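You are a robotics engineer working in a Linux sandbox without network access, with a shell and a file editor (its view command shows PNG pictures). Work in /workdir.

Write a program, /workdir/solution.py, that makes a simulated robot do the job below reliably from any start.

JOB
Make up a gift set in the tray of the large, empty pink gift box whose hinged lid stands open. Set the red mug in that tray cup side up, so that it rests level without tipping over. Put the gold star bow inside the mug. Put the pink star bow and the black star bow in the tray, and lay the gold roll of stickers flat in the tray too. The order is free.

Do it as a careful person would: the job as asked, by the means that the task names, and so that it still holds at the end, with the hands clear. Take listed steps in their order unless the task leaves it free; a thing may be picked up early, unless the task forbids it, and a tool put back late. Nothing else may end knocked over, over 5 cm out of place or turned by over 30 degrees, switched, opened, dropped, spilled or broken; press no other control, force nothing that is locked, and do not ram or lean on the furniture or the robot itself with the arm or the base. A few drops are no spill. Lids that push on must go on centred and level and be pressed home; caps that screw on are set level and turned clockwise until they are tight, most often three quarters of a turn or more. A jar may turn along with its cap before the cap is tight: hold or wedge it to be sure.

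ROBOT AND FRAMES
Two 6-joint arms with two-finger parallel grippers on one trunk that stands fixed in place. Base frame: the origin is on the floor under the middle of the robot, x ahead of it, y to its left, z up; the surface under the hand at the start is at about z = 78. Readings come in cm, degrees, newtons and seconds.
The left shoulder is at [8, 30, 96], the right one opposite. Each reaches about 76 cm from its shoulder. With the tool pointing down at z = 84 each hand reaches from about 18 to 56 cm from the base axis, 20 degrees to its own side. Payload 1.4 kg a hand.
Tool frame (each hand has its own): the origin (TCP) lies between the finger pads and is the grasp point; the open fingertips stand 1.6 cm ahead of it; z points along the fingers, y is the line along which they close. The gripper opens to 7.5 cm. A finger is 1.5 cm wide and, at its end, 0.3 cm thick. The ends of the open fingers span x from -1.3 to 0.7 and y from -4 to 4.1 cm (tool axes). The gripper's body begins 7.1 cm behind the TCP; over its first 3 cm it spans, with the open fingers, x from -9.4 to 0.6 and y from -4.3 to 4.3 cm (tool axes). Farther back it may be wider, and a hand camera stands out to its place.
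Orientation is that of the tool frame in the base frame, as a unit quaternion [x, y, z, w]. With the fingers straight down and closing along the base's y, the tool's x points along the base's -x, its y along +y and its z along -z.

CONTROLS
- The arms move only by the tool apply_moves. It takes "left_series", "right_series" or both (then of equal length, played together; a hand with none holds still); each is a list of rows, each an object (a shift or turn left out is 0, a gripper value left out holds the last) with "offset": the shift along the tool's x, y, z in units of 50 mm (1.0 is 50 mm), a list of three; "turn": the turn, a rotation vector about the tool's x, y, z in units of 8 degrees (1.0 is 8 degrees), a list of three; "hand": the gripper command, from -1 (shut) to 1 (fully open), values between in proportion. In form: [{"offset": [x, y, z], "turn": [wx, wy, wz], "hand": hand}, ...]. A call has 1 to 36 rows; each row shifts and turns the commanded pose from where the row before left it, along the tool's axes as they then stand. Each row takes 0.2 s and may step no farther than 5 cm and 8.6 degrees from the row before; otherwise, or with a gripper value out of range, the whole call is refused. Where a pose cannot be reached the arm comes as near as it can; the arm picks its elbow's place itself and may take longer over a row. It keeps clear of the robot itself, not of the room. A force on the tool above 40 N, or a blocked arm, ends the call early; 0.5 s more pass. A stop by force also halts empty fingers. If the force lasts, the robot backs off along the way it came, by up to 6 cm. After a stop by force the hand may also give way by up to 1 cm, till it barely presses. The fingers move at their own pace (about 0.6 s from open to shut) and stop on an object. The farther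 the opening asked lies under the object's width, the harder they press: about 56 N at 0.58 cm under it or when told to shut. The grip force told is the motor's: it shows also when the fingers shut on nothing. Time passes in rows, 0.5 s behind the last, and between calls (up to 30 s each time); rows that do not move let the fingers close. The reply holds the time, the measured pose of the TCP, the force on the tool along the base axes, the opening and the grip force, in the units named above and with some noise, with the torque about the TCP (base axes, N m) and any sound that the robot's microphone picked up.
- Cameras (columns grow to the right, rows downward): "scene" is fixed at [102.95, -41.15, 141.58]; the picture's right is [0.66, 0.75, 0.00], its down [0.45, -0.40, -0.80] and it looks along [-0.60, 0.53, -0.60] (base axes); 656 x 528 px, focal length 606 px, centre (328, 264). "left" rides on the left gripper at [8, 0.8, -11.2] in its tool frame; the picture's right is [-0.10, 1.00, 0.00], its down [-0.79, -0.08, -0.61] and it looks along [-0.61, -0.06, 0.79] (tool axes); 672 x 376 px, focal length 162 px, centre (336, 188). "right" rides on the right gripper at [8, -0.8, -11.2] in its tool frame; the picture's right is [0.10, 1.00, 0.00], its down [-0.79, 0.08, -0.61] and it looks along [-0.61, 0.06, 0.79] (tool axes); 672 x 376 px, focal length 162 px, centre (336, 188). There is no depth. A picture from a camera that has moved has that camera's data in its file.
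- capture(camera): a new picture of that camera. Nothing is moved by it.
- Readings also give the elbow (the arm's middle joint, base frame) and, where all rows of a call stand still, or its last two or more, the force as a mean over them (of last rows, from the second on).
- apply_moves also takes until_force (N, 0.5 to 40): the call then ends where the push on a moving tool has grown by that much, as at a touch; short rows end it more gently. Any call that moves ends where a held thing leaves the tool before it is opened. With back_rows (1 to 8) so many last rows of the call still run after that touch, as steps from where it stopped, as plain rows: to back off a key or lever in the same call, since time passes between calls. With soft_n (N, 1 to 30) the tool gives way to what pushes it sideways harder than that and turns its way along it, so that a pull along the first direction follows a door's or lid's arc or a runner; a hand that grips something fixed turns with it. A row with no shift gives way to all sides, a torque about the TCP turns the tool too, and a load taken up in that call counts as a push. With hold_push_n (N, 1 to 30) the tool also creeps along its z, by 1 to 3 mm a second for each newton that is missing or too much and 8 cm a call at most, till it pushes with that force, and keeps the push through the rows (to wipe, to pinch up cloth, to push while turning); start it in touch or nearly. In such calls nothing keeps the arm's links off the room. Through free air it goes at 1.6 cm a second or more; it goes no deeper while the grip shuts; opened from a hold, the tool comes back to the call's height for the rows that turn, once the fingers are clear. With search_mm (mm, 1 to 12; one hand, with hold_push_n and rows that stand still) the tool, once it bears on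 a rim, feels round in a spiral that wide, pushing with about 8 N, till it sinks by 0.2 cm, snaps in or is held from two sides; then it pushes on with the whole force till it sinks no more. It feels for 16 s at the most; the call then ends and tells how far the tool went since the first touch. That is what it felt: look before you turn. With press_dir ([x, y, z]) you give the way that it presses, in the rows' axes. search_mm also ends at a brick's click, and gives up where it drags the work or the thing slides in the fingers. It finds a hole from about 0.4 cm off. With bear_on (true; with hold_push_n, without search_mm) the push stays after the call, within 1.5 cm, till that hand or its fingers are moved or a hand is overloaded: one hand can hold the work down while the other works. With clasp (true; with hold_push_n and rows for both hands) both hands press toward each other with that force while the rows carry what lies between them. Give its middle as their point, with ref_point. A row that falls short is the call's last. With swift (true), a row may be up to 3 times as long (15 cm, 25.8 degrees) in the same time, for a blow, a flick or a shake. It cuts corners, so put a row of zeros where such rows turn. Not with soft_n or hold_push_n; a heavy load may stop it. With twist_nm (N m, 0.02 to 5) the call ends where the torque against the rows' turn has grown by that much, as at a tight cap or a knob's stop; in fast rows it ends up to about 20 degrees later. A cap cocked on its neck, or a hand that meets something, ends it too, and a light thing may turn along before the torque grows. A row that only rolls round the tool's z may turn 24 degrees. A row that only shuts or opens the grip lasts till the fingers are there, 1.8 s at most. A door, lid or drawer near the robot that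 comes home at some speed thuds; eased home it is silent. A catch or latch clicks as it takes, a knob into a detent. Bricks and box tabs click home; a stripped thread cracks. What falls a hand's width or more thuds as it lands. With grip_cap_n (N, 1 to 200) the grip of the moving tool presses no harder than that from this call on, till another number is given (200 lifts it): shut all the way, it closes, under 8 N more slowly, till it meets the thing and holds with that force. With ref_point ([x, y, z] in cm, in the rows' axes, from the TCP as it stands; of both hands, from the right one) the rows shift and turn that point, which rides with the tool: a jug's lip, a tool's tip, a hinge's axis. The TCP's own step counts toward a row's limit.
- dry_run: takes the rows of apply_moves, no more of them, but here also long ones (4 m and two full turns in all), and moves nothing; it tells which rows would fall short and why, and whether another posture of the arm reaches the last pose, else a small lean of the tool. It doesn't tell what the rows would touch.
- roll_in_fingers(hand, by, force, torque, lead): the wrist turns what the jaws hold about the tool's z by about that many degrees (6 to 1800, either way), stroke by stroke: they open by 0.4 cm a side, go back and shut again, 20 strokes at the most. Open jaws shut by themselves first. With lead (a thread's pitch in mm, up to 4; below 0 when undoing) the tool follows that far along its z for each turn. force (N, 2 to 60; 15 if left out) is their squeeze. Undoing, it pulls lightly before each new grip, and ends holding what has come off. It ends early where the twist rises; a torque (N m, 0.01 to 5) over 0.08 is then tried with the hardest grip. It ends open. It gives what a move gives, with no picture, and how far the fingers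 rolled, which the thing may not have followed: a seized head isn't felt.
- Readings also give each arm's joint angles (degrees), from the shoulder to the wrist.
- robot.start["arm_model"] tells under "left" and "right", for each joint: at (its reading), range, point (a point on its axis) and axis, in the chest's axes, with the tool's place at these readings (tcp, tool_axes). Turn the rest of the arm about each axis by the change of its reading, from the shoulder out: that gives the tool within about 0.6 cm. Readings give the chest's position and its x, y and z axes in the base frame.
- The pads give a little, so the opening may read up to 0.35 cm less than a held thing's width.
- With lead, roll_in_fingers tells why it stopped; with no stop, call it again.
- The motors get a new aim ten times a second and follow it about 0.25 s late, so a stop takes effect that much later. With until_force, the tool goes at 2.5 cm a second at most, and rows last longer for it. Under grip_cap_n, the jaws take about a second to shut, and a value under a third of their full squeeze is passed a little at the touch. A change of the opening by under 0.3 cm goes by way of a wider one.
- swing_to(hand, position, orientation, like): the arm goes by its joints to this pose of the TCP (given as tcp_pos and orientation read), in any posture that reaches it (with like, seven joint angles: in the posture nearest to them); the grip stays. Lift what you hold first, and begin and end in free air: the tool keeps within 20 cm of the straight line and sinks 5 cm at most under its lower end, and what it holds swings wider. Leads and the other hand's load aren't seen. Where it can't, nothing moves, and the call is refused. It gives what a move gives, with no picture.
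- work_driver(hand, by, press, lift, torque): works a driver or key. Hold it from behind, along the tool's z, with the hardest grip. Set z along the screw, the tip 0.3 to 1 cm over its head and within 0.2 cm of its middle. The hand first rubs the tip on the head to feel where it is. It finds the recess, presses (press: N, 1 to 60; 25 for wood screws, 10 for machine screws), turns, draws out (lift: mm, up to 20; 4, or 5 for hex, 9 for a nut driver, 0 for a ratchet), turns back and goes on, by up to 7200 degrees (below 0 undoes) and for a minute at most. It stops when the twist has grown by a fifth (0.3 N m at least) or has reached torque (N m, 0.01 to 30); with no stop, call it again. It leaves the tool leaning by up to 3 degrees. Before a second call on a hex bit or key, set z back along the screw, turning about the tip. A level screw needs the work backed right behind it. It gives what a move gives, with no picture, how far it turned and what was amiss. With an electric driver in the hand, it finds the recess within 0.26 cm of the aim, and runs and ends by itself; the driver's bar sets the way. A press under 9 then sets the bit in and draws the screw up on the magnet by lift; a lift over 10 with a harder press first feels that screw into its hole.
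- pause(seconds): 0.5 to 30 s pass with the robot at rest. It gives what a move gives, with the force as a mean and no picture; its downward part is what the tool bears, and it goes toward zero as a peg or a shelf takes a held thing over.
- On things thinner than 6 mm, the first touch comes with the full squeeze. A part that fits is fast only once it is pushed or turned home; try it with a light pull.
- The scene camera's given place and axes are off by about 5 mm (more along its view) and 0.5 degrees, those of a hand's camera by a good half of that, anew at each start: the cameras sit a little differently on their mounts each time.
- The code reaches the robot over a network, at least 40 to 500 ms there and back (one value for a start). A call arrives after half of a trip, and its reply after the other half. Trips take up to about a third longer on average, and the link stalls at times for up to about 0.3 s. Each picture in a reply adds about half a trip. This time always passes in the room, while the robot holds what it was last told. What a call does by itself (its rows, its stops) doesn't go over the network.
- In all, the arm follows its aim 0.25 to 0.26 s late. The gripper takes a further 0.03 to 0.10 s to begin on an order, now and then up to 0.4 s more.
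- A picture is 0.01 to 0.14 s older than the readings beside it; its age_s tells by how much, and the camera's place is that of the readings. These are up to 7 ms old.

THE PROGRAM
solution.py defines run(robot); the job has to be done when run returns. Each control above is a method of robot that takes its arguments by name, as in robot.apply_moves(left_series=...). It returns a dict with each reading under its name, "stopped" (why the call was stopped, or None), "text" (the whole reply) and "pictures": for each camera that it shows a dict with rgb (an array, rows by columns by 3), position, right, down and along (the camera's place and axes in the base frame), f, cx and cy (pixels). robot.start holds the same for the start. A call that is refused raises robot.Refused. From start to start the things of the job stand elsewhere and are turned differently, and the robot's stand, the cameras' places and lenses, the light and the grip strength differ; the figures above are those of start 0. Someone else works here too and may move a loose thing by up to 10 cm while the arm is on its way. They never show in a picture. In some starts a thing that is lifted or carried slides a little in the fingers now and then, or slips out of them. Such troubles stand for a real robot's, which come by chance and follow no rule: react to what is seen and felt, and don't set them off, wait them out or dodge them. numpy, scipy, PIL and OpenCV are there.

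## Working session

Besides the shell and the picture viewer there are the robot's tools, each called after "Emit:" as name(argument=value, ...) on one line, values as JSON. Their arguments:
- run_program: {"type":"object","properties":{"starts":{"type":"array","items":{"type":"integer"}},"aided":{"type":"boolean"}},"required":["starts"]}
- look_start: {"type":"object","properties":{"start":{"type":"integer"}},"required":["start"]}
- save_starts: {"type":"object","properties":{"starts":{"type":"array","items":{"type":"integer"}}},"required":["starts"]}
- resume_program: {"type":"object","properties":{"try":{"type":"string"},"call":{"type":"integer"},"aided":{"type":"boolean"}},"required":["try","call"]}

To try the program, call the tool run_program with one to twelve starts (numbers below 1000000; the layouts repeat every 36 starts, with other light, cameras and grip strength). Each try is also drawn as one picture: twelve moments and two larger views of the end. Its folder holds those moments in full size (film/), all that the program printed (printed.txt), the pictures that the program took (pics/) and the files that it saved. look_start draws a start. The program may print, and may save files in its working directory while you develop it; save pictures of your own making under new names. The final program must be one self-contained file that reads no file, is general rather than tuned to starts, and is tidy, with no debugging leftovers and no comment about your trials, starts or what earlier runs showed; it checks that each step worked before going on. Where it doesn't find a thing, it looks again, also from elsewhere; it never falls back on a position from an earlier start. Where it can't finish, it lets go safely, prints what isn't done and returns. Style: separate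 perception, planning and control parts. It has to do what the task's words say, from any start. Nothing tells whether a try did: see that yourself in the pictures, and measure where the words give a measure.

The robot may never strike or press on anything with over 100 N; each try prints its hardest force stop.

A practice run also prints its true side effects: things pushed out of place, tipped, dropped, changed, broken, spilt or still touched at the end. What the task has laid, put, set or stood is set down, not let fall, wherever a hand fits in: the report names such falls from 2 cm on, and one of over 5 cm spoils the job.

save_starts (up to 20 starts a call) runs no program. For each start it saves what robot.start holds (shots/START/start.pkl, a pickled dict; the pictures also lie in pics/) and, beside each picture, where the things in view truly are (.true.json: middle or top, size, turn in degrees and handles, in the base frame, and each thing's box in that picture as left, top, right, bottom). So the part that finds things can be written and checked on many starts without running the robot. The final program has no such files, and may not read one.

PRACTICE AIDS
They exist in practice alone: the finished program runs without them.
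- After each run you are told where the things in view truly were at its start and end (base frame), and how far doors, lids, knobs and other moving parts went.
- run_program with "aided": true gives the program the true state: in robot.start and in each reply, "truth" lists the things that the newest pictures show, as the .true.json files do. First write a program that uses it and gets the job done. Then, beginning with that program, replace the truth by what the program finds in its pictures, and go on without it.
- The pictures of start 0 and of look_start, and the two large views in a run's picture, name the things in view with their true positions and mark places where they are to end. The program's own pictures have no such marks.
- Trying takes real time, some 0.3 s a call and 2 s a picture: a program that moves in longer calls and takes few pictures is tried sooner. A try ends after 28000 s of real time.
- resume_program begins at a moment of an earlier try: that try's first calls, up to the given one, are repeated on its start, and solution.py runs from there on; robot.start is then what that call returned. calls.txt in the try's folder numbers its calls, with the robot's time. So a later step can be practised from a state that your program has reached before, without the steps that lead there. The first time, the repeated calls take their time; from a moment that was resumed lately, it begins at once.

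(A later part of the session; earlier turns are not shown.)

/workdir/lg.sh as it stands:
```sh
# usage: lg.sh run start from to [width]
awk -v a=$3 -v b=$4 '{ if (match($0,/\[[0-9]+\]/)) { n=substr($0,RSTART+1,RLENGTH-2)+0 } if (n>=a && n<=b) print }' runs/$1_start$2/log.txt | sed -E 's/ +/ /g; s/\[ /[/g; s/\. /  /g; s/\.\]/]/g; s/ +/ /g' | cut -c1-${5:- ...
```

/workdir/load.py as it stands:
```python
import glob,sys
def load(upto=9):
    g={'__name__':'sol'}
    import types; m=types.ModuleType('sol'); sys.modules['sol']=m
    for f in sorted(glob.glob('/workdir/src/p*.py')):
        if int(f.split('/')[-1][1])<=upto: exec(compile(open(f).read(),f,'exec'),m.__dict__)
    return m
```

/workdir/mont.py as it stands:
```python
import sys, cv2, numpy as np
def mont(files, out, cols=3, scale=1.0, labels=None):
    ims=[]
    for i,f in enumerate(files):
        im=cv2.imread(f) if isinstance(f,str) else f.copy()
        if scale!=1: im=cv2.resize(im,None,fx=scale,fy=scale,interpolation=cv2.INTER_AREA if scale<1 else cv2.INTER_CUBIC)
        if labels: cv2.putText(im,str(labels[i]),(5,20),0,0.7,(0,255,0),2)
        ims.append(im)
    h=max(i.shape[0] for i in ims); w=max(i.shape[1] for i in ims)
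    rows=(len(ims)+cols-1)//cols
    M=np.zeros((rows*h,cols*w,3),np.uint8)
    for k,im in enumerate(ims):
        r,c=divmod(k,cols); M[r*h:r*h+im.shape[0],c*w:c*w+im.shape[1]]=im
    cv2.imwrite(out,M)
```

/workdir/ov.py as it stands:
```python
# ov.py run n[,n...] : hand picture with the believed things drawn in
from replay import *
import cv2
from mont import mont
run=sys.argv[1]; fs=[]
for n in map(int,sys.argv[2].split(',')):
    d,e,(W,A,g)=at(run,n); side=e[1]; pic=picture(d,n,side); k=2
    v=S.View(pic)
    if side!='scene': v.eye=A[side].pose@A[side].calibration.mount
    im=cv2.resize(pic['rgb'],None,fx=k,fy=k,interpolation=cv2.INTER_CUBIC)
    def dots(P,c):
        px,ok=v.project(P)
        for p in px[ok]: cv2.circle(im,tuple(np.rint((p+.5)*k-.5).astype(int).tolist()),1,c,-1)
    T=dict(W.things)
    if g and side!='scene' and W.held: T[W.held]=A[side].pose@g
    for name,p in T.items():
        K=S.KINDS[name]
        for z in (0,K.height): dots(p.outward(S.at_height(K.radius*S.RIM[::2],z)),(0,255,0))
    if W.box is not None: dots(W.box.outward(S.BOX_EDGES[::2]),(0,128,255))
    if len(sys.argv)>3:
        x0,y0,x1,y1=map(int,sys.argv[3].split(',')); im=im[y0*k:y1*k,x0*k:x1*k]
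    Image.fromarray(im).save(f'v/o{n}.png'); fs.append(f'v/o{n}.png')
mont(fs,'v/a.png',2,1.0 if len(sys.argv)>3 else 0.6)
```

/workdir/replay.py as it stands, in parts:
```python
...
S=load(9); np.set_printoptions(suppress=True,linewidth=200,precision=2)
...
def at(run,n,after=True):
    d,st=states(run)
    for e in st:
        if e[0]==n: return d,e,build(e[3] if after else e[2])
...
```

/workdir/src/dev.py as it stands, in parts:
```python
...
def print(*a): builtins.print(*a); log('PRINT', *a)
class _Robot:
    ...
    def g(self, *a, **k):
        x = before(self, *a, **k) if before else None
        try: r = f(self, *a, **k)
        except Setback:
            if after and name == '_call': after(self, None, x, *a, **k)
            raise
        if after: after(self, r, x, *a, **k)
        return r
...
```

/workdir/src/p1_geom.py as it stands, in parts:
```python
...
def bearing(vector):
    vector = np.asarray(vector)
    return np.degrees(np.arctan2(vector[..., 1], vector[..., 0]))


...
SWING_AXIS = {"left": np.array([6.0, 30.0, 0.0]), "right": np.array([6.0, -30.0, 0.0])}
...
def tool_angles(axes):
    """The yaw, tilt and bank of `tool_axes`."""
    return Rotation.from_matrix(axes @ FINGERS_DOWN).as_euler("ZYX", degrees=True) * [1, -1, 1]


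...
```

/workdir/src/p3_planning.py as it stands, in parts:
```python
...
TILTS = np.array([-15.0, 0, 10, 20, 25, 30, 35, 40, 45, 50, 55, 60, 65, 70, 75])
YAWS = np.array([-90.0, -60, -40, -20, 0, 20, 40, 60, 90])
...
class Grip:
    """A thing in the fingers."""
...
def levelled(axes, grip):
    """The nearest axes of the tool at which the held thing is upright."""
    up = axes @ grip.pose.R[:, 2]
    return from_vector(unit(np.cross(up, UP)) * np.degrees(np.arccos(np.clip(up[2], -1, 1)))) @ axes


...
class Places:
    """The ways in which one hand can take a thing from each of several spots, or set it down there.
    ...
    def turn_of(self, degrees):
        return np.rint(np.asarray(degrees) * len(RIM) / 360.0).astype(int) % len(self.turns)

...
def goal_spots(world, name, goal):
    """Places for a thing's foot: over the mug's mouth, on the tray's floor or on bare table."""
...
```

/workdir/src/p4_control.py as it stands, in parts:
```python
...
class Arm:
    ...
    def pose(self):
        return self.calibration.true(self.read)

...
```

```bash
cd /workdir && ./lg.sh 033 267 130 260 230 | grep -v "rows 1 " | cut -c1-230; echo; ./lg.sh 033 262 145 160 230
```

```text
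LOOK [130] scene None | red mu[76.8 -14.6] gold r[74.9 -44.5] pink s[73.3 -36.5] black [76.9 -30.6] h2
 truth mug[76.4 -15.3 82.7] star[75.3 -14.9 81.4]tilt125 star[73.6 -36.6 79.2] star[77.2 -30.7 79.2] seal[74.3 -44.2 79.8]
PICK red mug right [-8 60 0] rim -1 -> tray [72.47 -53.88 78.3 ] cost 4.9
 [132] t208.3 r rows 13 at [75.77 -18.36 92.13] [-7 61 -0] lag [0.09 -0.19 0.63] [-0.2 -0.8 0.6 -0.7 0.4 0.6] F [-10 -2 -1] w 3.24 g 0.0 
LOOK [134] right True twist [1.5 1.1 -0.9] shift [1.76 0.18 -0.83] | red mu[76.6 -15.3] gold r[74.9 -44.5] pink s[73.3 -36.5] black [76.9 -30.6] h2
 truth mug[76.4 -15.3 82.7] star[75.3 -14.9 81.4]tilt125 star[73.6 -36.6 79.2] star[77.2 -30.7 79.2] seal[74.3 -44.2 79.8]
LOOK [136] right True twist [1.4 1.1 -0.8] shift [1.61 0.21 -0.89] | red mu[76.6 -15.3] gold r[75.2 -45.8] pink s[73.3 -36.5] black [76.9 -30.6] h2
 truth mug[76.4 -15.3 82.7]<tool [5.9 3.8 4.2]> star[75.3 -14.9 81.4]tilt125 star[73.6 -36.6 79.2] star[77.2 -30.7 79.2] seal[74.3 -44.2 79.8]
 settled 2 err [-0.01 -0.02 -0.29] rot 0.7
 lowered 4 err [0.01 -0.01 -0.06] rot 1.2
 [145] t222.1 r rows 7 at [74.92 -19 89.96] [-5 59 -2] lag [-0.54 -0.22 -0.25] [-0 -0.6 0.6 1.6 0 0.7] F [0 -1 -5] w 0.73 g 57.7 
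 [146] t223.3 r rows 2 at [74.92 -18.94 94.72] [-6 59 -2] lag [-0.48 -0.08 0.72] [0.1 -1.2 0.2 1.6 0 0.8] F [-16 -4 -6] w 0.73 g 57.7 
SET tray [72.47 -53.88 78.3 ]
LOOK [147] right True twist [1.8 0.9 -1 ] shift [1.74 0.35 -1.05] grip [7.75 3.7 4.96] up [0.04 0.01 1 ] | gold r[75.2 -45.8] pink s[73.3 -36.5] black [76.9 -30.6] h2
 truth mug[75.9 -15.5 90 ]tilt2<tool [3.9 3.5 2.6]> star[74.7 -15.1 88.6]tilt127<tool [5.7 3.8 2.3]> star[73.6 -36.6 79.2] star[77.2 -30.7 79.2] seal[74.3 -44.2 79.8]
 [148] t231.5 r rows 30 at [69.06 -56.13 95.84] [-36 59 -3] lag [-0.56 0.2 -0.44] [0.1 0.1 -0.6 2.7 -0.1 1 ] F [8 -2 -2] w 0.65 g 58.0 
LOOK [150] right True twist [2.3 1.3 -1.2] shift [1.96 0.75 -1.29] grip [7.58 3.7 5.89] up [-0.02 0.05 1 ] | gold r[75.2 -45.8] pink s[73.3 -36.5] black [76.9 -30.6] h2
 truth mug[71.9 -53.4 90.7]tilt3<tool [3.9 3.5 2.9]> star[71.1 -52.5 89.4]tilt128<tool [5.6 3.7 2.6]> star[73.6 -36.6 79.2] star[77.2 -30.7 79.2] seal[74.3 -44.2 79.8]
PRINT Setback: no place for the red mug
RECOVER ['red mug'] set()
SET table None
LOOK [151] right True twist [2.4 1.3 -1.3] shift [1.93 0.81 -1.23] grip [7.58 3.7 5.89] up [-0.02 0.05 1 ] | gold r[75.2 -45.8] pink s[73.3 -36.5] black [76.9 -30.6] h2
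 truth mug[71.9 -53.4 90.8]tilt4<tool [3.9 3.5 2.9]> star[71.1 -52.5 89.4]tilt128<tool [5.7 3.7 2.7]> star[73.6 -36.6 79.2] star[77.2 -30.7 79.2] seal[74.3 -44.2 79.8]
 [152] t242.1 r rows 32 at [59.65 -28.07 92.33] [6 55 -0] lag [-0.15 -0.33 0.83] [-0.2 -1 -1 2.5 -0.6 -0 ] F [-0 -0 -1] w 0.61 g 58.0 
LOOK [154] right True twist [1.8 0.3 -1.2] shift [1.94 0.49 -0.99] grip [7.58 3.7 5.89] up [-0 0.02 1 ] | gold r[75.2 -45.8] pink s[73.3 -36.5] black [76.9 -30.6] h2
 truth mug[59.6 -25.1 87.8]tilt3<tool [3.9 3.4 2.8]> star[58.5 -24.9 86.4]tilt129<tool [5.6 3.7 2.7]> star[73.6 -36.6 79.2] star[77.2 -30.7 79.2] seal[74.3 -44.2 79.8]
 settled 1 err [0.08 -0.13 -0.26] rot 1.0
 lowered 3 err [-0.11 -0.04 0.02] rot 1.0
 [160] t250.4 r rows 5 at [59.87 -27.79 87.37] [7 55 -1] lag [-0.06 -0.3 0.41] [-0.1 -0.7 -0.1 0.9 -0.6 0.2] F [0 1 2] w 0.61 g 58.0 
 [162] t253.9 r rows 4 at [59.67 -27.81 89.7 ] [7 54 -1] lag [-0.2 -0.02 -0.92] [0 0.8 0.6 -0.6 -0.1 0 ] F [-0 0 -5] w 2.41 g 0.0 
 [163] t255.0 r rows 2 at [59.74 -27.7 93.21] [6 55 -0] lag [-0.06 0.05 -0.79] [0.2 0.8 0.3 -0.3 -0.3 -0.1] F [1 0 -3] w 2.41 g 0.0 
LOOK [164] right True twist [1.7 0.7 -1 ] shift [1.85 0.62 -0.89] | gold r[75.2 -45.8] pink s[73.3 -36.5] black [76.9 -30.6] red mu[60.1 -24.2] h2
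 truth mug[59.9 -24.4 82.7] star[58.7 -24.2 81.3]tilt127 star[73.6 -36.6 79.2] star[77.2 -30.7 79.2] seal[74.3 -44.2 79.8]
LOOK [165] scene None | gold r[75.2 -45.8] pink s[73.3 -36.5] black [76.9 -30.6] red mu[60.1 -24.2] h2
 truth mug[59.9 -24.4 82.7] star[58.7 -24.2 81.3]tilt127 star[73.6 -36.6 79.2] star[77.2 -30.7 79.2] seal[74.3 -44.2 79.8]
PICK red mug right [26 55 0] rim -1 -> tray [70.97 -53.84 78.3 ] cost 5.1
 [167] t260.7 r rows 3 at [61.01 -27.87 91.66] [25 55 1] lag [-0.13 -0.1 0.16] [-0.2 -0.3 0 0.4 0.1 -0.3] F [-4 1 0] w 3.23 g 0.1 
LOOK [169] right True twist [1.5 0.3 -1.3] shift [1.86 0.95 -0.76] | gold r[75.2 -45.8] pink s[73.3 -36.5] black [76.9 -30.6] red mu[60.2 -23.8] h2
 truth mug[59.9 -24.4 82.7] star[58.7 -24.2 81.3]tilt127 star[73.6 -36.6 79.2] star[77.2 -30.7 79.2] seal[74.3 -44.2 79.8]
LOOK [171] right True twist [1.5 0.4 -1.3] shift [1.83 0.9 -0.74] | gold r[75.2 -45.8] pink s[73.3 -36.5] black [76.9 -30.6] red mu[60.2 -23.9] h2
 truth mug[59.9 -24.4 82.7] star[58.7 -24.2 81.3]tilt127 star[73.6 -36.6 79.2] star[77.2 -30.7 79.2] seal[74.3 -44.2 79.8]
 settled 4 err [0.14 -0.03 0.25] rot 0.5
 lowered 4 err [0.02 0.02 0.03] rot 0.2
 [182] t276.5 r rows 6 at [61.05 -27.6 89.97] [25 54 1] lag [-0.17 -0.09 -0.34] [-0 0.3 -0.4 1.2 -0.3 0 ] F [1 0 -7] w 0.71 g 58.3 
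 [183] t277.6 r rows 2 at [61.22 -27.52 93.84] [26 54 0] lag [-0.05 -0.07 -0.16] [-0 0.3 -0.5 1 -0.2 0 ] F [0 0 -5] w 0.71 g 57.7 
SET tray [70.97 -53.84 78.3 ]
LOOK [184] right True twist [1.8 0.4 -1.1] shift [1.69 0.78 -0.9 ] grip [6.98 3.7 5.66] up [0.02 0 1 ] | gold r[75.2 -45.8] pink s[73.3 -36.5] black [76.9 -30.6] h2
 truth mug[59.7 -24.7 89.2]tilt1<tool [3.7 3.3 2.7]> star[58.5 -24.6 87.9]tilt126<tool [5.3 3.8 2.6]> star[73.6 -36.6 79.2] star[77.2 -30.7 79.2] seal[74.3 -44.2 79.8]
 [185] t286.3 r rows 28 at [67.53 -55.88 95.22] [-36 52 -3] lag [-0.57 0.38 -0.85] [0.3 0.9 -1.5 3.3 -0.2 1.4] F [13 -4 -2] w 0.63 g 58.3 
LOOK [187] right True twist [2.2 1.2 -1.1] shift [1.82 0.99 -1.19] grip [6.78 3.7 6.74] up [-0.02 0.06 1 ] | gold r[75.2 -45.8] pink s[73.3 -36.5] black [76.9 -30.6] h2
 truth mug[70.3 -53.6 90 ]tilt4<tool [3.4 3.4 3.5]> star[70.2 -52.9 86.9]tilt176<tool [6.2 4.1 5 ]> star[73.6 -36.6 79.2] star[77.2 -30.7 79.2] seal[74.3 -44.2 79.8]
PRINT Setback: no place for the red mug
RECOVER ['red mug'] set()
SET table None
LOOK [188] right True twist [2.3 1.3 -1.1] shift [1.83 0.96 -1.18] grip [6.78 3.7 6.74] up [-0.02 0.06 1 ] | gold r[75.2 -45.8] pink s[73.3 -36.5] black [76.9 -30.6] h2
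 truth mug[70.3 -53.6 90 ]tilt4<tool [3.5 3.5 3.5]> star[70.2 -52.9 87 ]tilt176<tool [6.1 4.1 4.9]> star[73.6 -36.6 79.2] star[77.2 -30.7 79.2] seal[74.3 -44.2 79.8]
 [189] t295.7 r rows 24 at [57.78 -54.13 92.77] [-21 49 -1] lag [-0.29 0.1 1.27] [0.2 -1.5 -0.6 2 -0.9 -0.1] F [0 1 -0] w 0.62 g 58.7 
LOOK [191] right True twist [2 1.3 -1.3] shift [2.01 0.82 -1.05] grip [6.78 3.7 6.74] up [-0 0.01 1 ] | gold r[75.2 -45.8] pink s[73.3 -36.5] black [76.9 -30.6] h2
 truth mug[59.5 -51.2 88.1]tilt2<tool [3.4 3.5 3.1]> star[59.1 -50.3 85 ]tilt178<tool [6.1 4.1 4.7]> star[73.6 -36.6 79.2] star[77.2 -30.7 79.2] seal[74.3 -44.2 79.8]
 settled 1 err [0.22 -0.02 0.01] rot 1.3
 lowered 4 err [-0.03 0 0.14] rot 1.1
 [198] t304.7 r rows 4 at [58.15 -54.29 87.28] [-21 48 -1] lag [-0.1 -0.2 0.48] [-0 -0.6 -0.1 0.4 -0.6 0.1] F [0 -0 1] w 0.62 g 58.2 
 [200] t308.1 r rows 4 at [57.92 -54.28 89.88] [-21 47 -0] lag [-0.22 0.03 -1.07] [-0.1 0.9 0.4 -0.1 -0 -0.1] F [-0 2 -4] w 2.43 g 0.0 
 [201] t309.2 r rows 2 at [57.91 -54.12 93 ] [-21 48 -0] lag [-0.17 0.1 -1 ] [0.1 0.7 0.5 -0.1 -0.3 0.2] F [-1 0 -3] w 2.43 g 0.1 
LOOK [202] right True twist [1.9 1.3 -1.3] shift [1.98 0.86 -0.97] | gold r[75.2 -45.8] pink s[73.3 -36.5] black [76.9 -30.6] red mu[59.9 -51.3] h2
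 truth mug[59.5 -51.2 82.7] star[59.2 -50.4 79.6]tilt180 star[73.6 -36.6 79.2] star[77.2 -30.7 79.2] seal[74.3 -44.2 79.8]
LOOK [203] scene None | gold r[75.2 -45.8] pink s[73.3 -36.5] black [76.9 -30.6] red mu[59.9 -51.3] h2
 truth mug[59.5 -51.2 82.7] star[59.2 -50.4 79.6]tilt180 star[73.6 -36.6 79.2] star[77.2 -30.7 79.2] seal[74.3 -44.2 79.8]
PICK red mug right [-42 60 0] rim -1 -> tray [72.47 -53.88 78.3 ] cost 4.4
 [205] t316.0 r rows 5 at [56.96 -53.9 92.41] [-42 61 0] lag [-0.02 -0.26 0.91] [-0.3 -0.9 -0.1 0 0.2 0.4] F [1 -1 2] w 3.2 g 0.0 
LOOK [207] right True twist [2 1.1 -1.6] shift [1.93 0.73 -1 ] | gold r[75.2 -45.8] pink s[73.3 -36.5] black [76.9 -30.6] red mu[59.7 -51.2] h3
 truth mug[59.5 -51.2 82.7] star[59.2 -50.4 79.6]tilt180 star[73.6 -36.6 79.2] star[77.2 -30.7 79.2] seal[74.3 -44.2 79.8]
LOOK [209] right False twist [2 1.1 -1.6] shift [1.93 0.73 -1 ] | gold r[75.2 -45.8] pink s[73.3 -36.5] black [76.9 -30.6] red mu[59.8 -51.3] h3
 truth mug[59.5 -51.2 82.7]<tool [6.9 3.5 4.3]> star[59.2 -50.4 79.6]tilt180 star[73.6 -36.6 79.2] star[77.2 -30.7 79.2] seal[74.3 -44.2 79.8]
 settled 1 err [0.06 -0.04 -0.08] rot 0.2
 lowered 3 err [0.04 0.02 -0.11] rot 0.4
 lowered 1 err [0.01 0.02 0.13] rot 0.3
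 [220] t331.9 r rows 6 at [56.35 -53.55 89.32] [-39 58 -2] lag [-0.53 0.01 -0.74] [-0.1 0.3 0 1.6 -0.1 0.6] F [-2 1 -6] w 0.69 g 57.9 
 [221] t333.0 r rows 2 at [56.21 -53.37 93.5 ] [-39 59 -2] lag [-0.56 0.14 -0.5 ] [-0 -0.3 0.5 1.3 -0.1 0.7] F [2 -1 -7] w 0.68 g 58.0 
SET tray [72.47 -53.88 78.3 ]
LOOK [222] right True twist [2.1 1 -1.4] shift [1.95 0.99 -1.16] grip [7.63 3.7 5.57] up [0.01 0.03 1 ] | gold r[75.2 -45.8] pink s[73.3 -36.5] black [76.9 -30.6] h3
 truth mug[58.7 -51.1 88.7]tilt2<tool [3.7 3.3 2.7]> star[58.3 -50.2 85.6]tilt178<tool [6.8 3.8 3.6]> star[73.6 -36.6 79.2] star[77.2 -30.7 79.2] seal[74.3 -44.2 79.8]
 [223] t340.4 r rows 21 at [68.86 -56.44 97.97] [-37 57 -3] lag [-0.75 -0.12 1.45] [-0.1 -0.2 -3.4 4.4 -0.5 1.2] F [-13 5 -6] w 0.59 g 58.2 
LOOK [225] right True twist [2.1 0.8 -1.3] shift [1.65 0.69 -1.19] grip [7.42 3.7 6.42] up [-0.04 0.07 1 ] | gold r[75.2 -45.8] pink s[73.3 -36.5] black [76.9 -30.6] h3
 truth mug[71.6 -54.8 92.4]tilt4<tool [3.9 3.5 3.3]> star[71.3 -54.1 89.3]tilt176 star[73.6 -36.6 79.2] star[77.2 -30.7 79.2] seal[74.3 -44.2 79.8]
PRINT Setback: no place for the red mug
RECOVER ['red mug'] set()
SET table None
LOOK [226] right True twist [2.2 1 -1.2] shift [1.74 0.66 -1.17] grip [7.42 3.7 6.42] up [-0.04 0.07 1 ] | gold r[75.2 -45.8] pink s[73.3 -36.5] black [76.9 -30.6] h3
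 truth mug[71.6 -54.8 92.3]tilt4<tool [4 3.5 3.4]> star[71.3 -54.1 89.3]tilt176<tool [6.8 3.8 4.5]> star[73.6 -36.6 79.2] star[77.2 -30.7 79.2] seal[74.3 -44.2 79.8]
 [227] t351.1 r rows 29 at [59.59 -28.04 92.58] [6 52 -1] lag [-0.2 -0.29 1.08] [-0.1 -1.2 -1.1 2.7 -0.6 0.1] F [1 -1 1] w 0.59 g 58.2 
LOOK [229] right True twist [1.8 0.5 -1.3] shift [1.87 0.22 -0.93] grip [7.42 3.7 6.42] up [-0 0.01 1 ] | gold r[75.2 -45.8] pink s[73.3 -36.5] black [76.9 -30.6] h3
 truth mug[59.6 -24.9 88 ]tilt2<tool [3.8 3.6 3 ]> star[58.6 -24.6 84.9]tilt178<tool [6.8 4 4.1]> star[73.6 -36.6 79.2] star[77.2 -30.7 79.2] seal[74.3 -44.2 79.8]
 settled 1 err [0.18 0.07 -0.02] rot 1.2
 lowered 3 err [-0.13 -0.03 -0.07] rot 0.8
 [236] t360.0 r rows 4 at [59.83 -27.74 87.54] [7 52 -0] lag [-0.13 -0.36 0.28] [-0.3 -0.5 -0.1 0.9 -0.2 0.3] F [-1 -0 1] w 0.59 g 58.2 
 [238] t362.7 r rows 4 at [59.71 -27.88 90.22] [6 52 -0] lag [-0.26 -0.17 -0.86] [-0.2 0.6 0.7 -0.5 0.1 -0.1] F [-4 1 -2] w 2.38 g 0.0 
 [239] t363.8 r rows 2 at [59.69 -27.78 93.06] [7 52 -0] lag [-0.09 -0.04 -0.94] [-0 0.9 0.3 -0.1 -0.1 0.2] F [-2 0 -4] w 2.38 g 0.1 
LOOK [240] right True twist [1.7 0.7 -1 ] shift [1.82 0.6 -0.85] | gold r[75.2 -45.8] pink s[73.3 -36.5] black [76.9 -30.6] red mu[59.8 -23.9] h2
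 truth mug[59.4 -24.2 82.7] star[58.7 -23.8 79.6]tilt180 star[73.6 -36.6 79.2] star[77.2 -30.7 79.2] seal[74.3 -44.2 79.8]
LOOK [241] scene None | gold r[75.2 -45.8] pink s[73.3 -36.5] black [76.9 -30.6] red mu[59.8 -23.9] h2
 truth mug[59.4 -24.2 82.7] star[58.7 -23.8 79.6]tilt180 star[73.6 -36.6 79.2] star[77.2 -30.7 79.2] seal[74.3 -44.2 79.8]
PICK red mug right [26 55 -0] rim -1 -> tray [70.97 -53.84 78.3 ] cost 5.1
 [243] t369.2 r rows 4 at [61.04 -27.32 91.91] [27 55 -1] lag [0.22 0.24 0.41] [0.5 -0.1 -0.6 0.3 -0.8 -0.3] F [0 1 2] w 3.18 g 0.1 
LOOK [245] right True twist [1.6 0.8 -1.1] shift [1.74 0.8 -0.71] | gold r[75.2 -45.8] pink s[73.3 -36.5] black [76.9 -30.6] red mu[59.6 -23.9] h2
 truth mug[59.4 -24.2 82.7] star[58.7 -23.8 79.6]tilt180 star[73.6 -36.6 79.2] star[77.2 -30.7 79.2] seal[74.3 -44.2 79.8]
LOOK [247] right True twist [2 0.7 -1 ] shift [1.64 0.75 -0.5 ] | gold r[75.2 -45.8] pink s[73.3 -36.5] black [76.9 -30.6] red mu[59.5 -23.9] h2
 truth mug[59.4 -24.2 82.7] star[58.7 -23.8 79.6]tilt180 star[73.6 -36.6 79.2] star[77.2 -30.7 79.2] seal[74.3 -44.2 79.8]
 settled 1 err [0.08 -0.06 0.04] rot 0.5
 lowered 5 err [-0.08 -0.01 -0 ] rot 0.6
 [256] t382.6 r rows 6 at [60.54 -27.47 90.14] [26 54 1] lag [-0.14 0 -0.34] [0.1 0.3 -0.3 0.9 -0.2 0 ] F [-2 0 -6] w 0.73 g 57.7 
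 [257] t383.8 r rows 2 at [60.55 -27.52 93.77] [26 54 1] lag [-0.13 -0 -0.23] [0.1 0.3 -0.4 1.1 -0.2 0 ] F [0 1 -6] w 0.73 g 58.1 
SET tray [70.97 -53.84 78.3 ]
LOOK [258] right True twist [2.2 0.8 -0.9] shift [1.51 0.63 -0.63] grip [7.07 3.7 5.6 ] up [0.01 -0 1 ] | gold r[75.2 -45.8] pink s[73.3 -36.5] black [76.9 -30.6] h2
 truth mug[59.2 -24.4 89 ]tilt1<tool [3.6 3.4 3 ]> star[58.4 -24.1 85.9]tilt179<tool [6.5 4 4.4]> star[73.6 -36.6 79.2] star[77.2 -30.7 79.2] seal[74.3 -44.2 79.8]
 [259] t387.6 r rows 29 at [59.98 -36.38 103.37] [3 58 -1] lag [-8.22 19.97 7.26] [10.6 -41.9 53.8 -16.1 26.2 18.5] F [3 -1 1] w 0.0 g 44.5 stopped in row 9 (right hand): the held thing left the tool; the commanded pose is now the
PRINT Setback: the right arm was stopped: stopped in row 9 (right hand): the held thing left the tool; the commanded pose is now the measured one
RECOVER ['red mug'] set()
LOOK [260] scene None | gold r[75.2 -45.8] pink s[73.3 -36.5] black [76.9 -30.6] h2
 truth mug[58.6 -51.6 81.1]tilt89 star[53 -65.4 80.6]tilt90 star[73.6 -36.6 79.2] star[77.2 -30.6 79.2] seal[74.3 -44.2 79.8]
SEARCH ['red mug'] set()

 [145] t241.0 l rows 1 at [50.21 19.98 90.56] [14 45 -1] lag [0.17 -0.07 0.54] [0.2 -0.4 -0.6 0.4 -0.5 -0.2] F [1 0 3] w 3.24 g 0.1 
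LOOK [146] left True twist [-0.1 0.8 -1.7] shift [-0.78 0.81 -0.03] | red mu[49.7 23.9] gold r[62.9 -3 ] pink s[72.1 -11.2] black [60.9 -12.5] h2
 truth mug[49.2 23.5 82.7]<tool [5.8 3.7 5.3]> star[72.7 -10.9 79.2] star[61 -12.5 79.2] seal[62.4 -3.3 79.8]
 [147] t243.2 l rows 1 at [50.06 20.15 90.2 ] [14 45 -0] lag [0.29 0.01 0.54] [0.1 -0.3 -0.5 0.1 -0.1 -0.1] F [2 0 1] w 3.24 g 0.0 
 settled 1 err [-0.05 -0.03 -0.17] rot 0.2
 [148] t244.1 l rows 1 at [49.99 20.21 89.06] [14 45 0] lag [0.22 0.07 0.4 ] [0.2 -0.2 -0.5 0.2 -0 -0.2] F [-0 -1 1] w 3.24 g 0.1 
 [149] t245.0 l rows 1 at [49.96 20.14 88.09] [14 45 0] lag [0.19 0.06 0.43] [0.1 -0.3 -0.4 0.3 0.1 -0.1] F [0 1 2] w 3.24 g 0.0 
 [150] t245.9 l rows 1 at [49.89 20.08 87.09] [14 45 0] lag [0.12 0 0.43] [0 -0.4 -0.4 0.5 0.1 -0 ] F [-1 2 2] w 3.24 g 0.1 
 [151] t246.8 l rows 1 at [50.01 20.09 86.27] [14 45 0] lag [0.17 0.01 0.46] [0.1 -0.4 -0.4 0.4 -0 -0.1] F [4 -2 2] w 3.24 g 0.1 
 lowered 4 err [-0 0.03 -0.04] rot 0.2
 [152] t247.9 l rows 1 at [50.01 20.1 86.26] [13 45 0] lag [0.17 0.02 0.45] [0 -0.4 -0.5 0.5 0.2 -0.2] F [-1 0 3] w 0.78 g 54.8 
 [153] t248.8 l rows 1 at [50.01 20.1 86.26] [13 45 0] lag [0.17 0.02 0.45] [0 -0.4 -0.5 0.5 0.2 -0.2] F [-0 0 3] w 0.78 g 55.1 
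 [154] t250.8 l rows 6 at [50.91 19.57 91.53] [15 47 -2] lag [0.9 -0.53 1.47] [-0.2 -0.7 -1.2 -0.9 -0.3 0 ] F [-1 0 -1] w 0.01 g 38.5 
 [155] t251.7 l rows 2 at [51.09 19.61 92.35] [16 48 -3] lag [1.06 -0.44 -1.65] [0 1.3 4.2 -9.3 -0.3 -0 ] F [-1 1 1] w 0.01 g 39.4 stopped in row 2 (left hand): the held thing left the tool; the commanded pose is now the measured 
PRINT Setback: the left arm was stopped: stopped in row 2 (left hand): the held thing left the tool; the commanded pose is now the measured one
RECOVER ['red mug'] set()
LOOK [156] scene None | gold r[62.9 -3 ] pink s[72.1 -11.2] black [60.9 -12.5] red mu[52.5 22.4] h31
 truth mug[52.8 21.8 82.7] star[72.7 -10.9 79.2] star[61 -12.5 79.2] seal[62.4 -3.3 79.8]
PICK red mug left [-49 50 -0] rim 1 -> tray [65.05 6.11 78.3 ] cost 2.9
 [157] t256.0 l rows 1 at [51.03 19.59 92.28] [16 48 -3] lag [-0.06 -0.02 -0.07] [-0 0 0.1 0.1 -0.1 -0.1] F [-1 1 1] w 3.19 g 0.0 
 [159] t260.7 l rows 14 at [55.09 25.14 92.34] [-50 50 1] lag [0.23 -0.19 0.84] [-0.4 -0.6 -0.8 0.4 0.5 0.5] F [2 -1 2] w 3.19 g 0.0 
```

```bash
cd /workdir && cat > t_l.py <<'E'
from replay import *
for n in (147,150,184,187,222,225):
    d,e,(W,A,g)=at('033_start267',n); a=A['right']; grip=S.Grip(S.MUG,'right',g,-1)
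    level=S.levelled(a.pose.R,grip); print(n,'level',S.tool_angles(level),'box',W.box.p,S.bearing(W.box.R[:,0]))
    spots=S.goal_spots(W,S.MUG,S.TRAY); P=S.Places(W,a.calibration,S.MUG,spots,S.TRAY)
    yaw=S.tool_angles(level)[0]
    facing=S.bearing(level@g.R[:,0])-yaw+S.bearing(spots-S.SWING_AXIS['right'])[:,None]+S.YAWS
    st=np.take_along_axis(P.standing,P.turn_of(facing),1)
    for t in range(len(S.TILTS)):
        if 45<=S.TILTS[t]<=70:
            c=st+P.cost[:,:,t,1]; k=np.unravel_index(c.argmin(),c.shape)
            print('  tilt',S.TILTS[t],'n reach',np.isfinite(P.cost[:,:,t,1]).sum(),'n ok',np.isfinite(c).sum(),'best %.1f'%c.min(),'stand %.1f'%st[k],spots[k[0]],S.YAWS[k[1]])
E
python t_l.py; python ov.py 033_start267 150,187
```

```text
147 level [-7.61 61.23 -0.  ] box [ 78.77 -43.28  78.  ] -1.539190627857876
  tilt 45.0 n reach 10 n ok 0 best inf stand 4.1 [ 70.93 -55.28  78.3 ] -90.0
  tilt 50.0 n reach 53 n ok 0 best inf stand 4.1 [ 70.93 -55.28  78.3 ] -90.0
  tilt 55.0 n reach 126 n ok 0 best inf stand 4.1 [ 70.93 -55.28  78.3 ] -90.0
  tilt 60.0 n reach 213 n ok 5 best 4.1 stand 2.1 [ 72.47 -53.88  78.3 ] -20.0
  tilt 65.0 n reach 298 n ok 12 best 5.1 stand 2.1 [ 72.47 -53.88  78.3 ] -20.0
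  tilt 70.0 n reach 363 n ok 15 best 7.5 stand 1.6 [ 75.47 -53.96  78.3 ] 0.0
150 level [-38.87  55.82   0.  ] box [ 78.77 -43.28  78.  ] -1.539190627857876
  tilt 45.0 n reach 13 n ok 0 best inf stand 4.1 [ 70.93 -55.28  78.3 ] -90.0
  tilt 50.0 n reach 58 n ok 0 best inf stand 4.1 [ 70.93 -55.28  78.3 ] -90.0
  tilt 55.0 n reach 139 n ok 0 best inf stand 4.1 [ 70.93 -55.28  78.3 ] -90.0
  tilt 60.0 n reach 226 n ok 6 best 4.1 stand 2.1 [ 72.47 -53.88  78.3 ] -20.0
  tilt 65.0 n reach 317 n ok 12 best 5.1 stand 2.1 [ 72.47 -53.88  78.3 ] -20.0
  tilt 70.0 n reach 374 n ok 16 best 7.4 stand 1.6 [ 75.47 -53.96  78.3 ] 0.0
184 level [26.1  55.04  0.  ] box [ 78.77 -43.28  78.  ] -1.539190627857876
  tilt 45.0 n reach 9 n ok 0 best inf stand 2.1 [ 70.93 -55.28  78.3 ] -90.0
  tilt 50.0 n reach 51 n ok 0 best inf stand 2.1 [ 70.93 -55.28  78.3 ] -90.0
  tilt 55.0 n reach 121 n ok 3 best 4.4 stand 2.5 [ 70.97 -53.84  78.3 ] -20.0
  tilt 60.0 n reach 209 n ok 7 best 4.1 stand 2.5 [ 70.97 -53.84  78.3 ] -20.0
  tilt 65.0 n reach 298 n ok 11 best 5.1 stand 2.1 [ 72.47 -53.88  78.3 ] 0.0
  tilt 70.0 n reach 360 n ok 13 best 7.6 stand 2.1 [ 72.47 -53.88  78.3 ] 0.0
187 level [-38.48  48.94  -0.  ] box [ 78.77 -43.28  78.  ] -1.539190627857876
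  tilt 45.0 n reach 12 n ok 0 best inf stand 2.1 [ 70.93 -55.28  78.3 ] -90.0
  tilt 50.0 n reach 54 n ok 0 best inf stand 2.1 [ 70.93 -55.28  78.3 ] -90.0
  tilt 55.0 n reach 130 n ok 3 best 4.3 stand 2.5 [ 70.97 -53.84  78.3 ] -20.0
  tilt 60.0 n reach 219 n ok 8 best 4.0 stand 2.5 [ 70.97 -53.84  78.3 ] -20.0
  tilt 65.0 n reach 308 n ok 11 best 5.1 stand 2.1 [ 72.47 -53.88  78.3 ] 0.0
  tilt 70.0 n reach 368 n ok 13 best 7.6 stand 2.1 [ 72.47 -53.88  78.3 ] 0.0
222 level [-41.1   57.69  -0.  ] box [ 78.77 -43.28  78.  ] -1.539190627857876
  tilt 45.0 n reach 13 n ok 0 best inf stand 6.0 [ 70.93 -55.28  78.3 ] -90.0
  tilt 50.0 n reach 55 n ok 0 best inf stand 6.0 [ 70.93 -55.28  78.3 ] -90.0
  tilt 55.0 n reach 131 n ok 0 best inf stand 6.0 [ 70.93 -55.28  78.3 ] -90.0
  tilt 60.0 n reach 223 n ok 5 best 5.4 stand 3.4 [ 72.47 -53.88  78.3 ] -20.0
  tilt 65.0 n reach 314 n ok 12 best 5.8 stand 2.6 [ 73.97 -53.92  78.3 ] -20.0
  tilt 70.0 n reach 369 n ok 16 best 7.6 stand 1.6 [ 75.47 -53.96  78.3 ] 0.0
225 level [-39.79  52.77  -0.  ] box [ 78.77 -43.28  78.  ] -1.539190627857876
  tilt 45.0 n reach 9 n ok 0 best inf stand 6.0 [ 70.93 -55.28  78.3 ] -90.0
  tilt 50.0 n reach 50 n ok 0 best inf stand 6.0 [ 70.93 -55.28  78.3 ] -90.0
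  tilt 55.0 n reach 121 n ok 0 best inf stand 6.0 [ 70.93 -55.28  78.3 ] -90.0
  tilt 60.0 n reach 209 n ok 4 best 5.5 stand 3.4 [ 72.47 -53.88  78.3 ] -20.0
  tilt 65.0 n reach 294 n ok 12 best 5.9 stand 2.6 [ 73.97 -53.92  78.3 ] -20.0
  tilt 70.0 n reach 357 n ok 16 best 7.7 stand 1.6 [ 75.47 -53.96  78.3 ] 0.0
```

View /workdir/v/a.png

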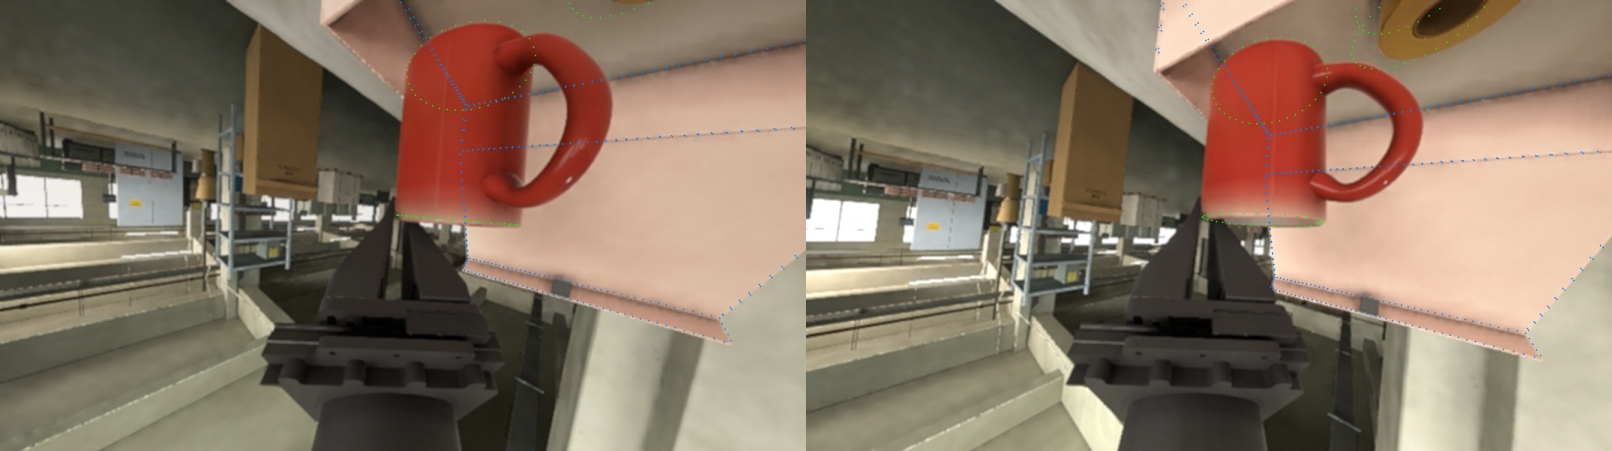

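```bash
cd /workdir && cat mugs.py | head -40; python mugs.py 028 029 031 032 033 2>&1 | cut -c1-200 | tail -70
```

```text
import re,glob,sys
for f in sorted(sum([glob.glob(f'runs/{p}*/log.txt') for p in sys.argv[1:]],[])):
    t=open(f).read()
    for b in re.split(r'\n(?=PICK)',t):
        if not b.startswith('PICK red mug'): continue
        L=b.split('\n'); ws=[float(m[1]) for l in L if (m:=re.search(r' w ([\d.]+) g ([\d.]+)',l)) and float(m[2])>20]
        z=[re.search(r'at \[(.*?)\]',l)[1].split()[2] for l in L if (m:=re.search(r' w ([\d.]+) g ([\d.]+)',l)) and float(m[2])>20][:1]
        tl=re.findall(r'mug\[[^\]]*\]tilt(\d+)',b)
        print(f.split('/')[1],re.sub(r' +',' ',L[0][13:60]),'z',z,'w',ws[:1],ws[2:3],ws[-1:],'tilts',tl)
028_start106 left [-1. 60. 0.] rim -1 -> tray [61.9 -7.5 78 z ['87.08'] w [0.8] [0.8] [0.76] tilts ['1', '2']
028_start142 right [11. 65. 0.] rim -1 -> tray [ 72.77 -25. z ['87.4'] w [0.63] [0.63] [0.63] tilts ['3', '1']
028_start146 left [38. 60. -0.] rim -1 -> tray [66.02 2.26  z ['87.1'] w [0.8] [0.77] [0.69] tilts ['1', '5', '3']
028_start147 left [ 7. 65. 0.] rim 1 -> table [39. 9. 78.] z ['87.39'] w [0.79] [0.78] [0.78] tilts ['1', '2']
028_start147 right [70. 60. 0.] rim -1 -> tray [71.71 -4.65 z ['87.84'] w [0.62] [0.58] [0.57] tilts ['1', '2']
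028_start184 right [ 8. 40. 0.] rim -1 -> tray [ 56.87 -58. z ['87.12'] w [0.65] [0.64] [0.64] tilts ['1', '2']
028_start186 left [29. 55. 0.] rim -1 -> tray [61.85 -3.86  z ['87.'] w [0.78] [0.77] [0.77] tilts ['1', '3']
028_start188 right [47. 55. -0.] rim 1 -> tray [ 67.78 -15.4 z ['86.66'] w [0.76] [0.76] [0.6] tilts ['1', '8']
028_start81 left [-37. 40. 0.] rim -1 -> table [42. 24.  z ['86.57'] w [0.65] [0.65] [0.65] tilts ['1', '1']
028_start81 right [56. 55. -0.] rim -1 -> tray [ 69.7 -13. z ['87.31'] w [0.76] [0.74] [0.56] tilts ['2', '9', '9', '3']
028_start81 right [ 8. 55. 0.] rim -1 -> tray [ 69.7 -13. z ['87.13'] w [0.74] [0.7] [0.66] tilts ['1', '3']
029_start106 left [-1. 60. 0.] rim -1 -> tray [61.9 -7.5 78 z ['86.9'] w [0.87] [0.78] [0.74] tilts ['1', '2']
029_start142 left [-2. 55. 0.] rim -1 -> tray [49.04 -0.99  z [] w [] [] [] tilts []
029_start142 left [20. 45. -0.] rim 1 -> tray [49.04 -0.99 7 z ['86.4'] w [0.82] [0.79] [0.79] tilts ['3', '2']
029_start186 left [29. 55. 0.] rim -1 -> tray [61.91 -2.43  z ['87.01'] w [0.74] [0.73] [0.73] tilts ['1', '3']
029_start70 left [-0. 60. -0.] rim -1 -> tray [62.44 -7.2  z ['87.32'] w [0.71] [0.71] [0.75] tilts ['1', '1']
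031_start142 right [11. 65. 0.] rim -1 -> tray [ 72.77 -25. z ['87.13'] w [0.84] [0.83] [0.6] tilts ['5', '1', '1', '1', '2', '2', '5']
031_start142 right [-4. 40. 0.] rim -1 -> tray [ 62.25 -37. z ['86.48'] w [0.74] [0.72] [0.72] tilts ['1', '2', '2', '2']
031_start142 right [40. 40. 0.] rim -1 -> tray [ 60.28 -17. z ['86.47'] w [0.67] [0.67] [0.66] tilts ['1', '25', '25', '25', '25', '25', '25', '25', '25', '25', '25', '25', '25', '25', '25', '25', '25
031_start219 left [ 7. 65. 0.] rim 1 -> table [36. 15. 78.] z ['87.42'] w [0.73] [0.71] [0.71] tilts ['3', '2']
031_start219 right [76. 60. -0.] rim -1 -> tray [70.6 -6.34 z ['87.41'] w [0.68] [0.67] [0.69] tilts ['1', '3']
031_start220 right [ 8. 40. -0.] rim -1 -> tray [ 41.11 -59. z ['86.87'] w [0.7] [0.65] [0.65] tilts ['2', '1']
031_start225 left [-37. 45. 0.] rim -1 -> table [57. 9.  z ['86.34'] w [0.72] [0.72] [0.72] tilts ['2', '1']
031_start225 right [18. 55. -0.] rim -1 -> tray [ 71.53 -11. z ['87.04'] w [0.76] [0.75] [0.67] tilts ['2', '2']
031_start231 right [-7. 60. -0.] rim -1 -> tray [ 71.51 -53. z ['87.25'] w [0.73] [0.69] [0.68] tilts ['2', '3']
031_start233 left [-5. 50. 0.] rim -1 -> table [45. 18. 78. z ['86.66'] w [0.75] [0.74] [0.71] tilts ['1']
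031_start233 right [51. 60. 0.] rim -1 -> tray [70.41 -2.77 z ['87.69'] w [0.6] [0.59] [0.59] tilts ['1', '1']
031_start237 left [11. 45. -0.] rim 1 -> table [36. 6. 78.] z ['86.15'] w [0.84] [0.82] [0.82] tilts ['2', '3', '22']
031_start237 right [47. 60. 0.] rim -1 -> tray [69.68 -9.25 z ['87.26'] w [0.63] [0.63] [0.63] tilts ['1']
031_start246 left [-6. 55. -0.] rim 1 -> table [48. 21. 78.] z ['86.96'] w [0.8] [0.79] [0.79] tilts ['2', '3']
031_start246 right [31. 60. 0.] rim 1 -> tray [71.14 -2.04  z ['87.76'] w [0.68] [0.68] [0.69] tilts ['2', '1']
032_start142 right [11. 65. -0.] rim -1 -> tray [ 72.77 -25. z ['86.99'] w [0.88] [0.85] [0.77] tilts ['4', '2', '1']
032_start200 right [34. 55. 0.] rim -1 -> tray [ 66.65 -58. z ['86.81'] w [0.83] [0.78] [0.79] tilts ['2', '3']
032_start201 left [11. 45. -0.] rim 1 -> table [36. 9. 78.] z ['86.26'] w [0.79] [0.8] [0.8] tilts ['3', '2']
032_start201 right [73. 60. 0.] rim -1 -> tray [68.41 -8.86 z ['87.91'] w [0.78] [0.77] [0.81] tilts ['1', '3']
032_start202 left [-15. 60. 0.] rim -1 -> tray [66.63 -4. z ['87.01'] w [1.04] [0.85] [0.85] tilts ['2', '5']
032_start203 left [-31. 55. 0.] rim 1 -> tray [63.84 0.3 z ['86.86'] w [0.79] [0.78] [0.78] tilts ['1']
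032_start204 left [40. 55. -0.] rim -1 -> tray [66.07 1.82  z ['86.9'] w [0.88] [0.87] [0.84] tilts ['1', '2']
032_start235 right [ 8. 30. 0.] rim 1 -> tray [ 52.31 -56.4 z ['86.19'] w [0.58] [0.58] [0.58] tilts ['2', '1']
032_start250 left [-22. 50. -0.] rim -1 -> table [36. 0.  z ['86.88'] w [0.69] [0.69] [0.69] tilts ['1', '1']
032_start250 right [45. 50. 0.] rim -1 -> tray [ 65.03 -28. z ['86.66'] w [0.77] [0.77] [0.76] tilts ['2', '1']
033_start202 left [ 4. 65. 0.] rim 1 -> tray [69.69 -2.77 7 z ['87.41'] w [0.77] [0.77] [0.69] tilts ['3', '2', '3']
033_start203 left [-31. 55. 0.] rim 1 -> tray [63.84 0.3 z ['86.95'] w [0.77] [0.77] [0.77] tilts ['1']
033_start260 left [-56. 45. 0.] rim -1 -> tray [55.7 -3.2 z ['86.45'] w [0.75] [0.36] [0.35] tilts ['10', '6']
033_start261 left [-36. 45. 0.] rim -1 -> table [48. 21.  z ['86.31'] w [0.72] [0.72] [0.71] tilts ['2', '1']
033_start261 right [31. 55. 0.] rim -1 -> tray [ 72.28 -12. z ['87.41'] w [0.73] [0.72] [0.72] tilts ['2', '3', '1']
033_start262 left [14. 45. -0.] rim -1 -> tray [60.54 6.25  z ['86.26'] w [0.78] [0.01] [0.01] tilts []
033_start262 left [-49. 50. -0.] rim 1 -> tray [65.05 6.1 z ['86.71'] w [0.79] [0.76] [0.75] tilts ['2', '3']
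033_start263 left [-12. 50. 0.] rim -1 -> tray [60.47 -2. z ['86.78'] w [0.69] [0.73] [0.73] tilts ['1', '3']
033_start264 left [-9. 55. -0.] rim -1 -> tray [65.25 1.7  z ['87.04'] w [0.73] [0.72] [0.75] tilts ['2', '3']
033_start265 left [-44. 55. -0.] rim -1 -> tray [65.74 2. z ['86.94'] w [0.8] [0.79] [0.74] tilts ['3', '1']
033_start266 left [ 0. 65. 0.] rim 1 -> table [36. 12. 78.] z ['87.36'] w [0.78] [0.65] [0.53] tilts ['4', '3']
033_start266 right [55. 55. 0.] rim -1 -> tray [ 70.76 -25. z ['87.34'] w [0.7] [0.69] [0.65] tilts ['1', '1']
033_start267 right [-8. 60. 0.] rim -1 -> tray [ 72.47 -53. z ['87.25'] w [0.74] [0.73] [0.61] tilts ['2', '3', '4', '3']
033_start267 right [26. 55. 0.] rim -1 -> tray [ 70.97 -53. z ['87.08'] w [0.72] [0.71] [0.62] tilts ['1', '4', '4', '2']
033_start267 right [-42. 60. 0.] rim -1 -> tray [ 72.47 - z ['87.71'] w [0.53] [0.72] [0.59] tilts ['2', '4', '4', '2']
033_start267 right [26. 55. -0.] rim -1 -> tray [ 70.97 -53. z ['87.25'] w [0.74] [0.73] [0.0] tilts ['1', '89', '89', '89', '89', '89', '89', '89', '89', '89', '89']
033_start267 right [-43. 55. 0.] rim -1 -> tray [ 70.97 - z ['87.05'] w [0.0] [0.0] [0.0] tilts ['89', '89', '89']
033_start267 right [17. 65. 0.] rim -1 -> tray [ 72.47 -53. z ['87.04'] w [0.0] [0.01] [0.0] tilts ['89', '89', '89']
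033_start267 right [-83. 65. -0.] rim -1 -> tray [ 75.47 - z ['87.28'] w [0.0] [0.0] [0.0] tilts ['89', '89', '89', '89', '89', '89', '89', '89', '89', '89', '89', '89', '89']
033_start267 right [-43. 55. 0.] rim -1 -> tray [ 70.97 - z ['87.03'] w [0.0] [0.0] [0.02] tilts ['89', '89', '89']
033_start267 right [17. 65. 0.] rim -1 -> tray [ 72.47 -53. z ['87.33'] w [0.01] [0.0] [0.01] tilts ['89', '89', '89']
033_start267 right [-83. 65. 0.] rim -1 -> tray [ 75.47 - z ['87.26'] w [0.0] [0.0] [0.0] tilts ['89', '89', '89', '89', '89', '89', '89', '89', '89', '89', '89', '89', '89', '89', '89', '89', '89']
033_start267 right [-62. 75. 0.] rim -1 -> tray [ 78.51 - z ['87.73'] w [0.0] [0.0] [0.0] tilts ['89', '89', '89']
033_start267 right [-62. 75. 0.] rim -1 -> tray [ 78.51 - z ['87.7'] w [0.0] [0.01] [0.03] tilts ['89', '89', '89']
033_start267 right [-42. 75. -0.] rim 1 -> tray [ 78.51 -5 z ['87.71'] w [0.0] [0.0] [0.01] tilts ['89', '89', '89', '89', '89', '89', '89', '89', '89', '89', '89', '89', '89', '89', '89', '89', '89',
```

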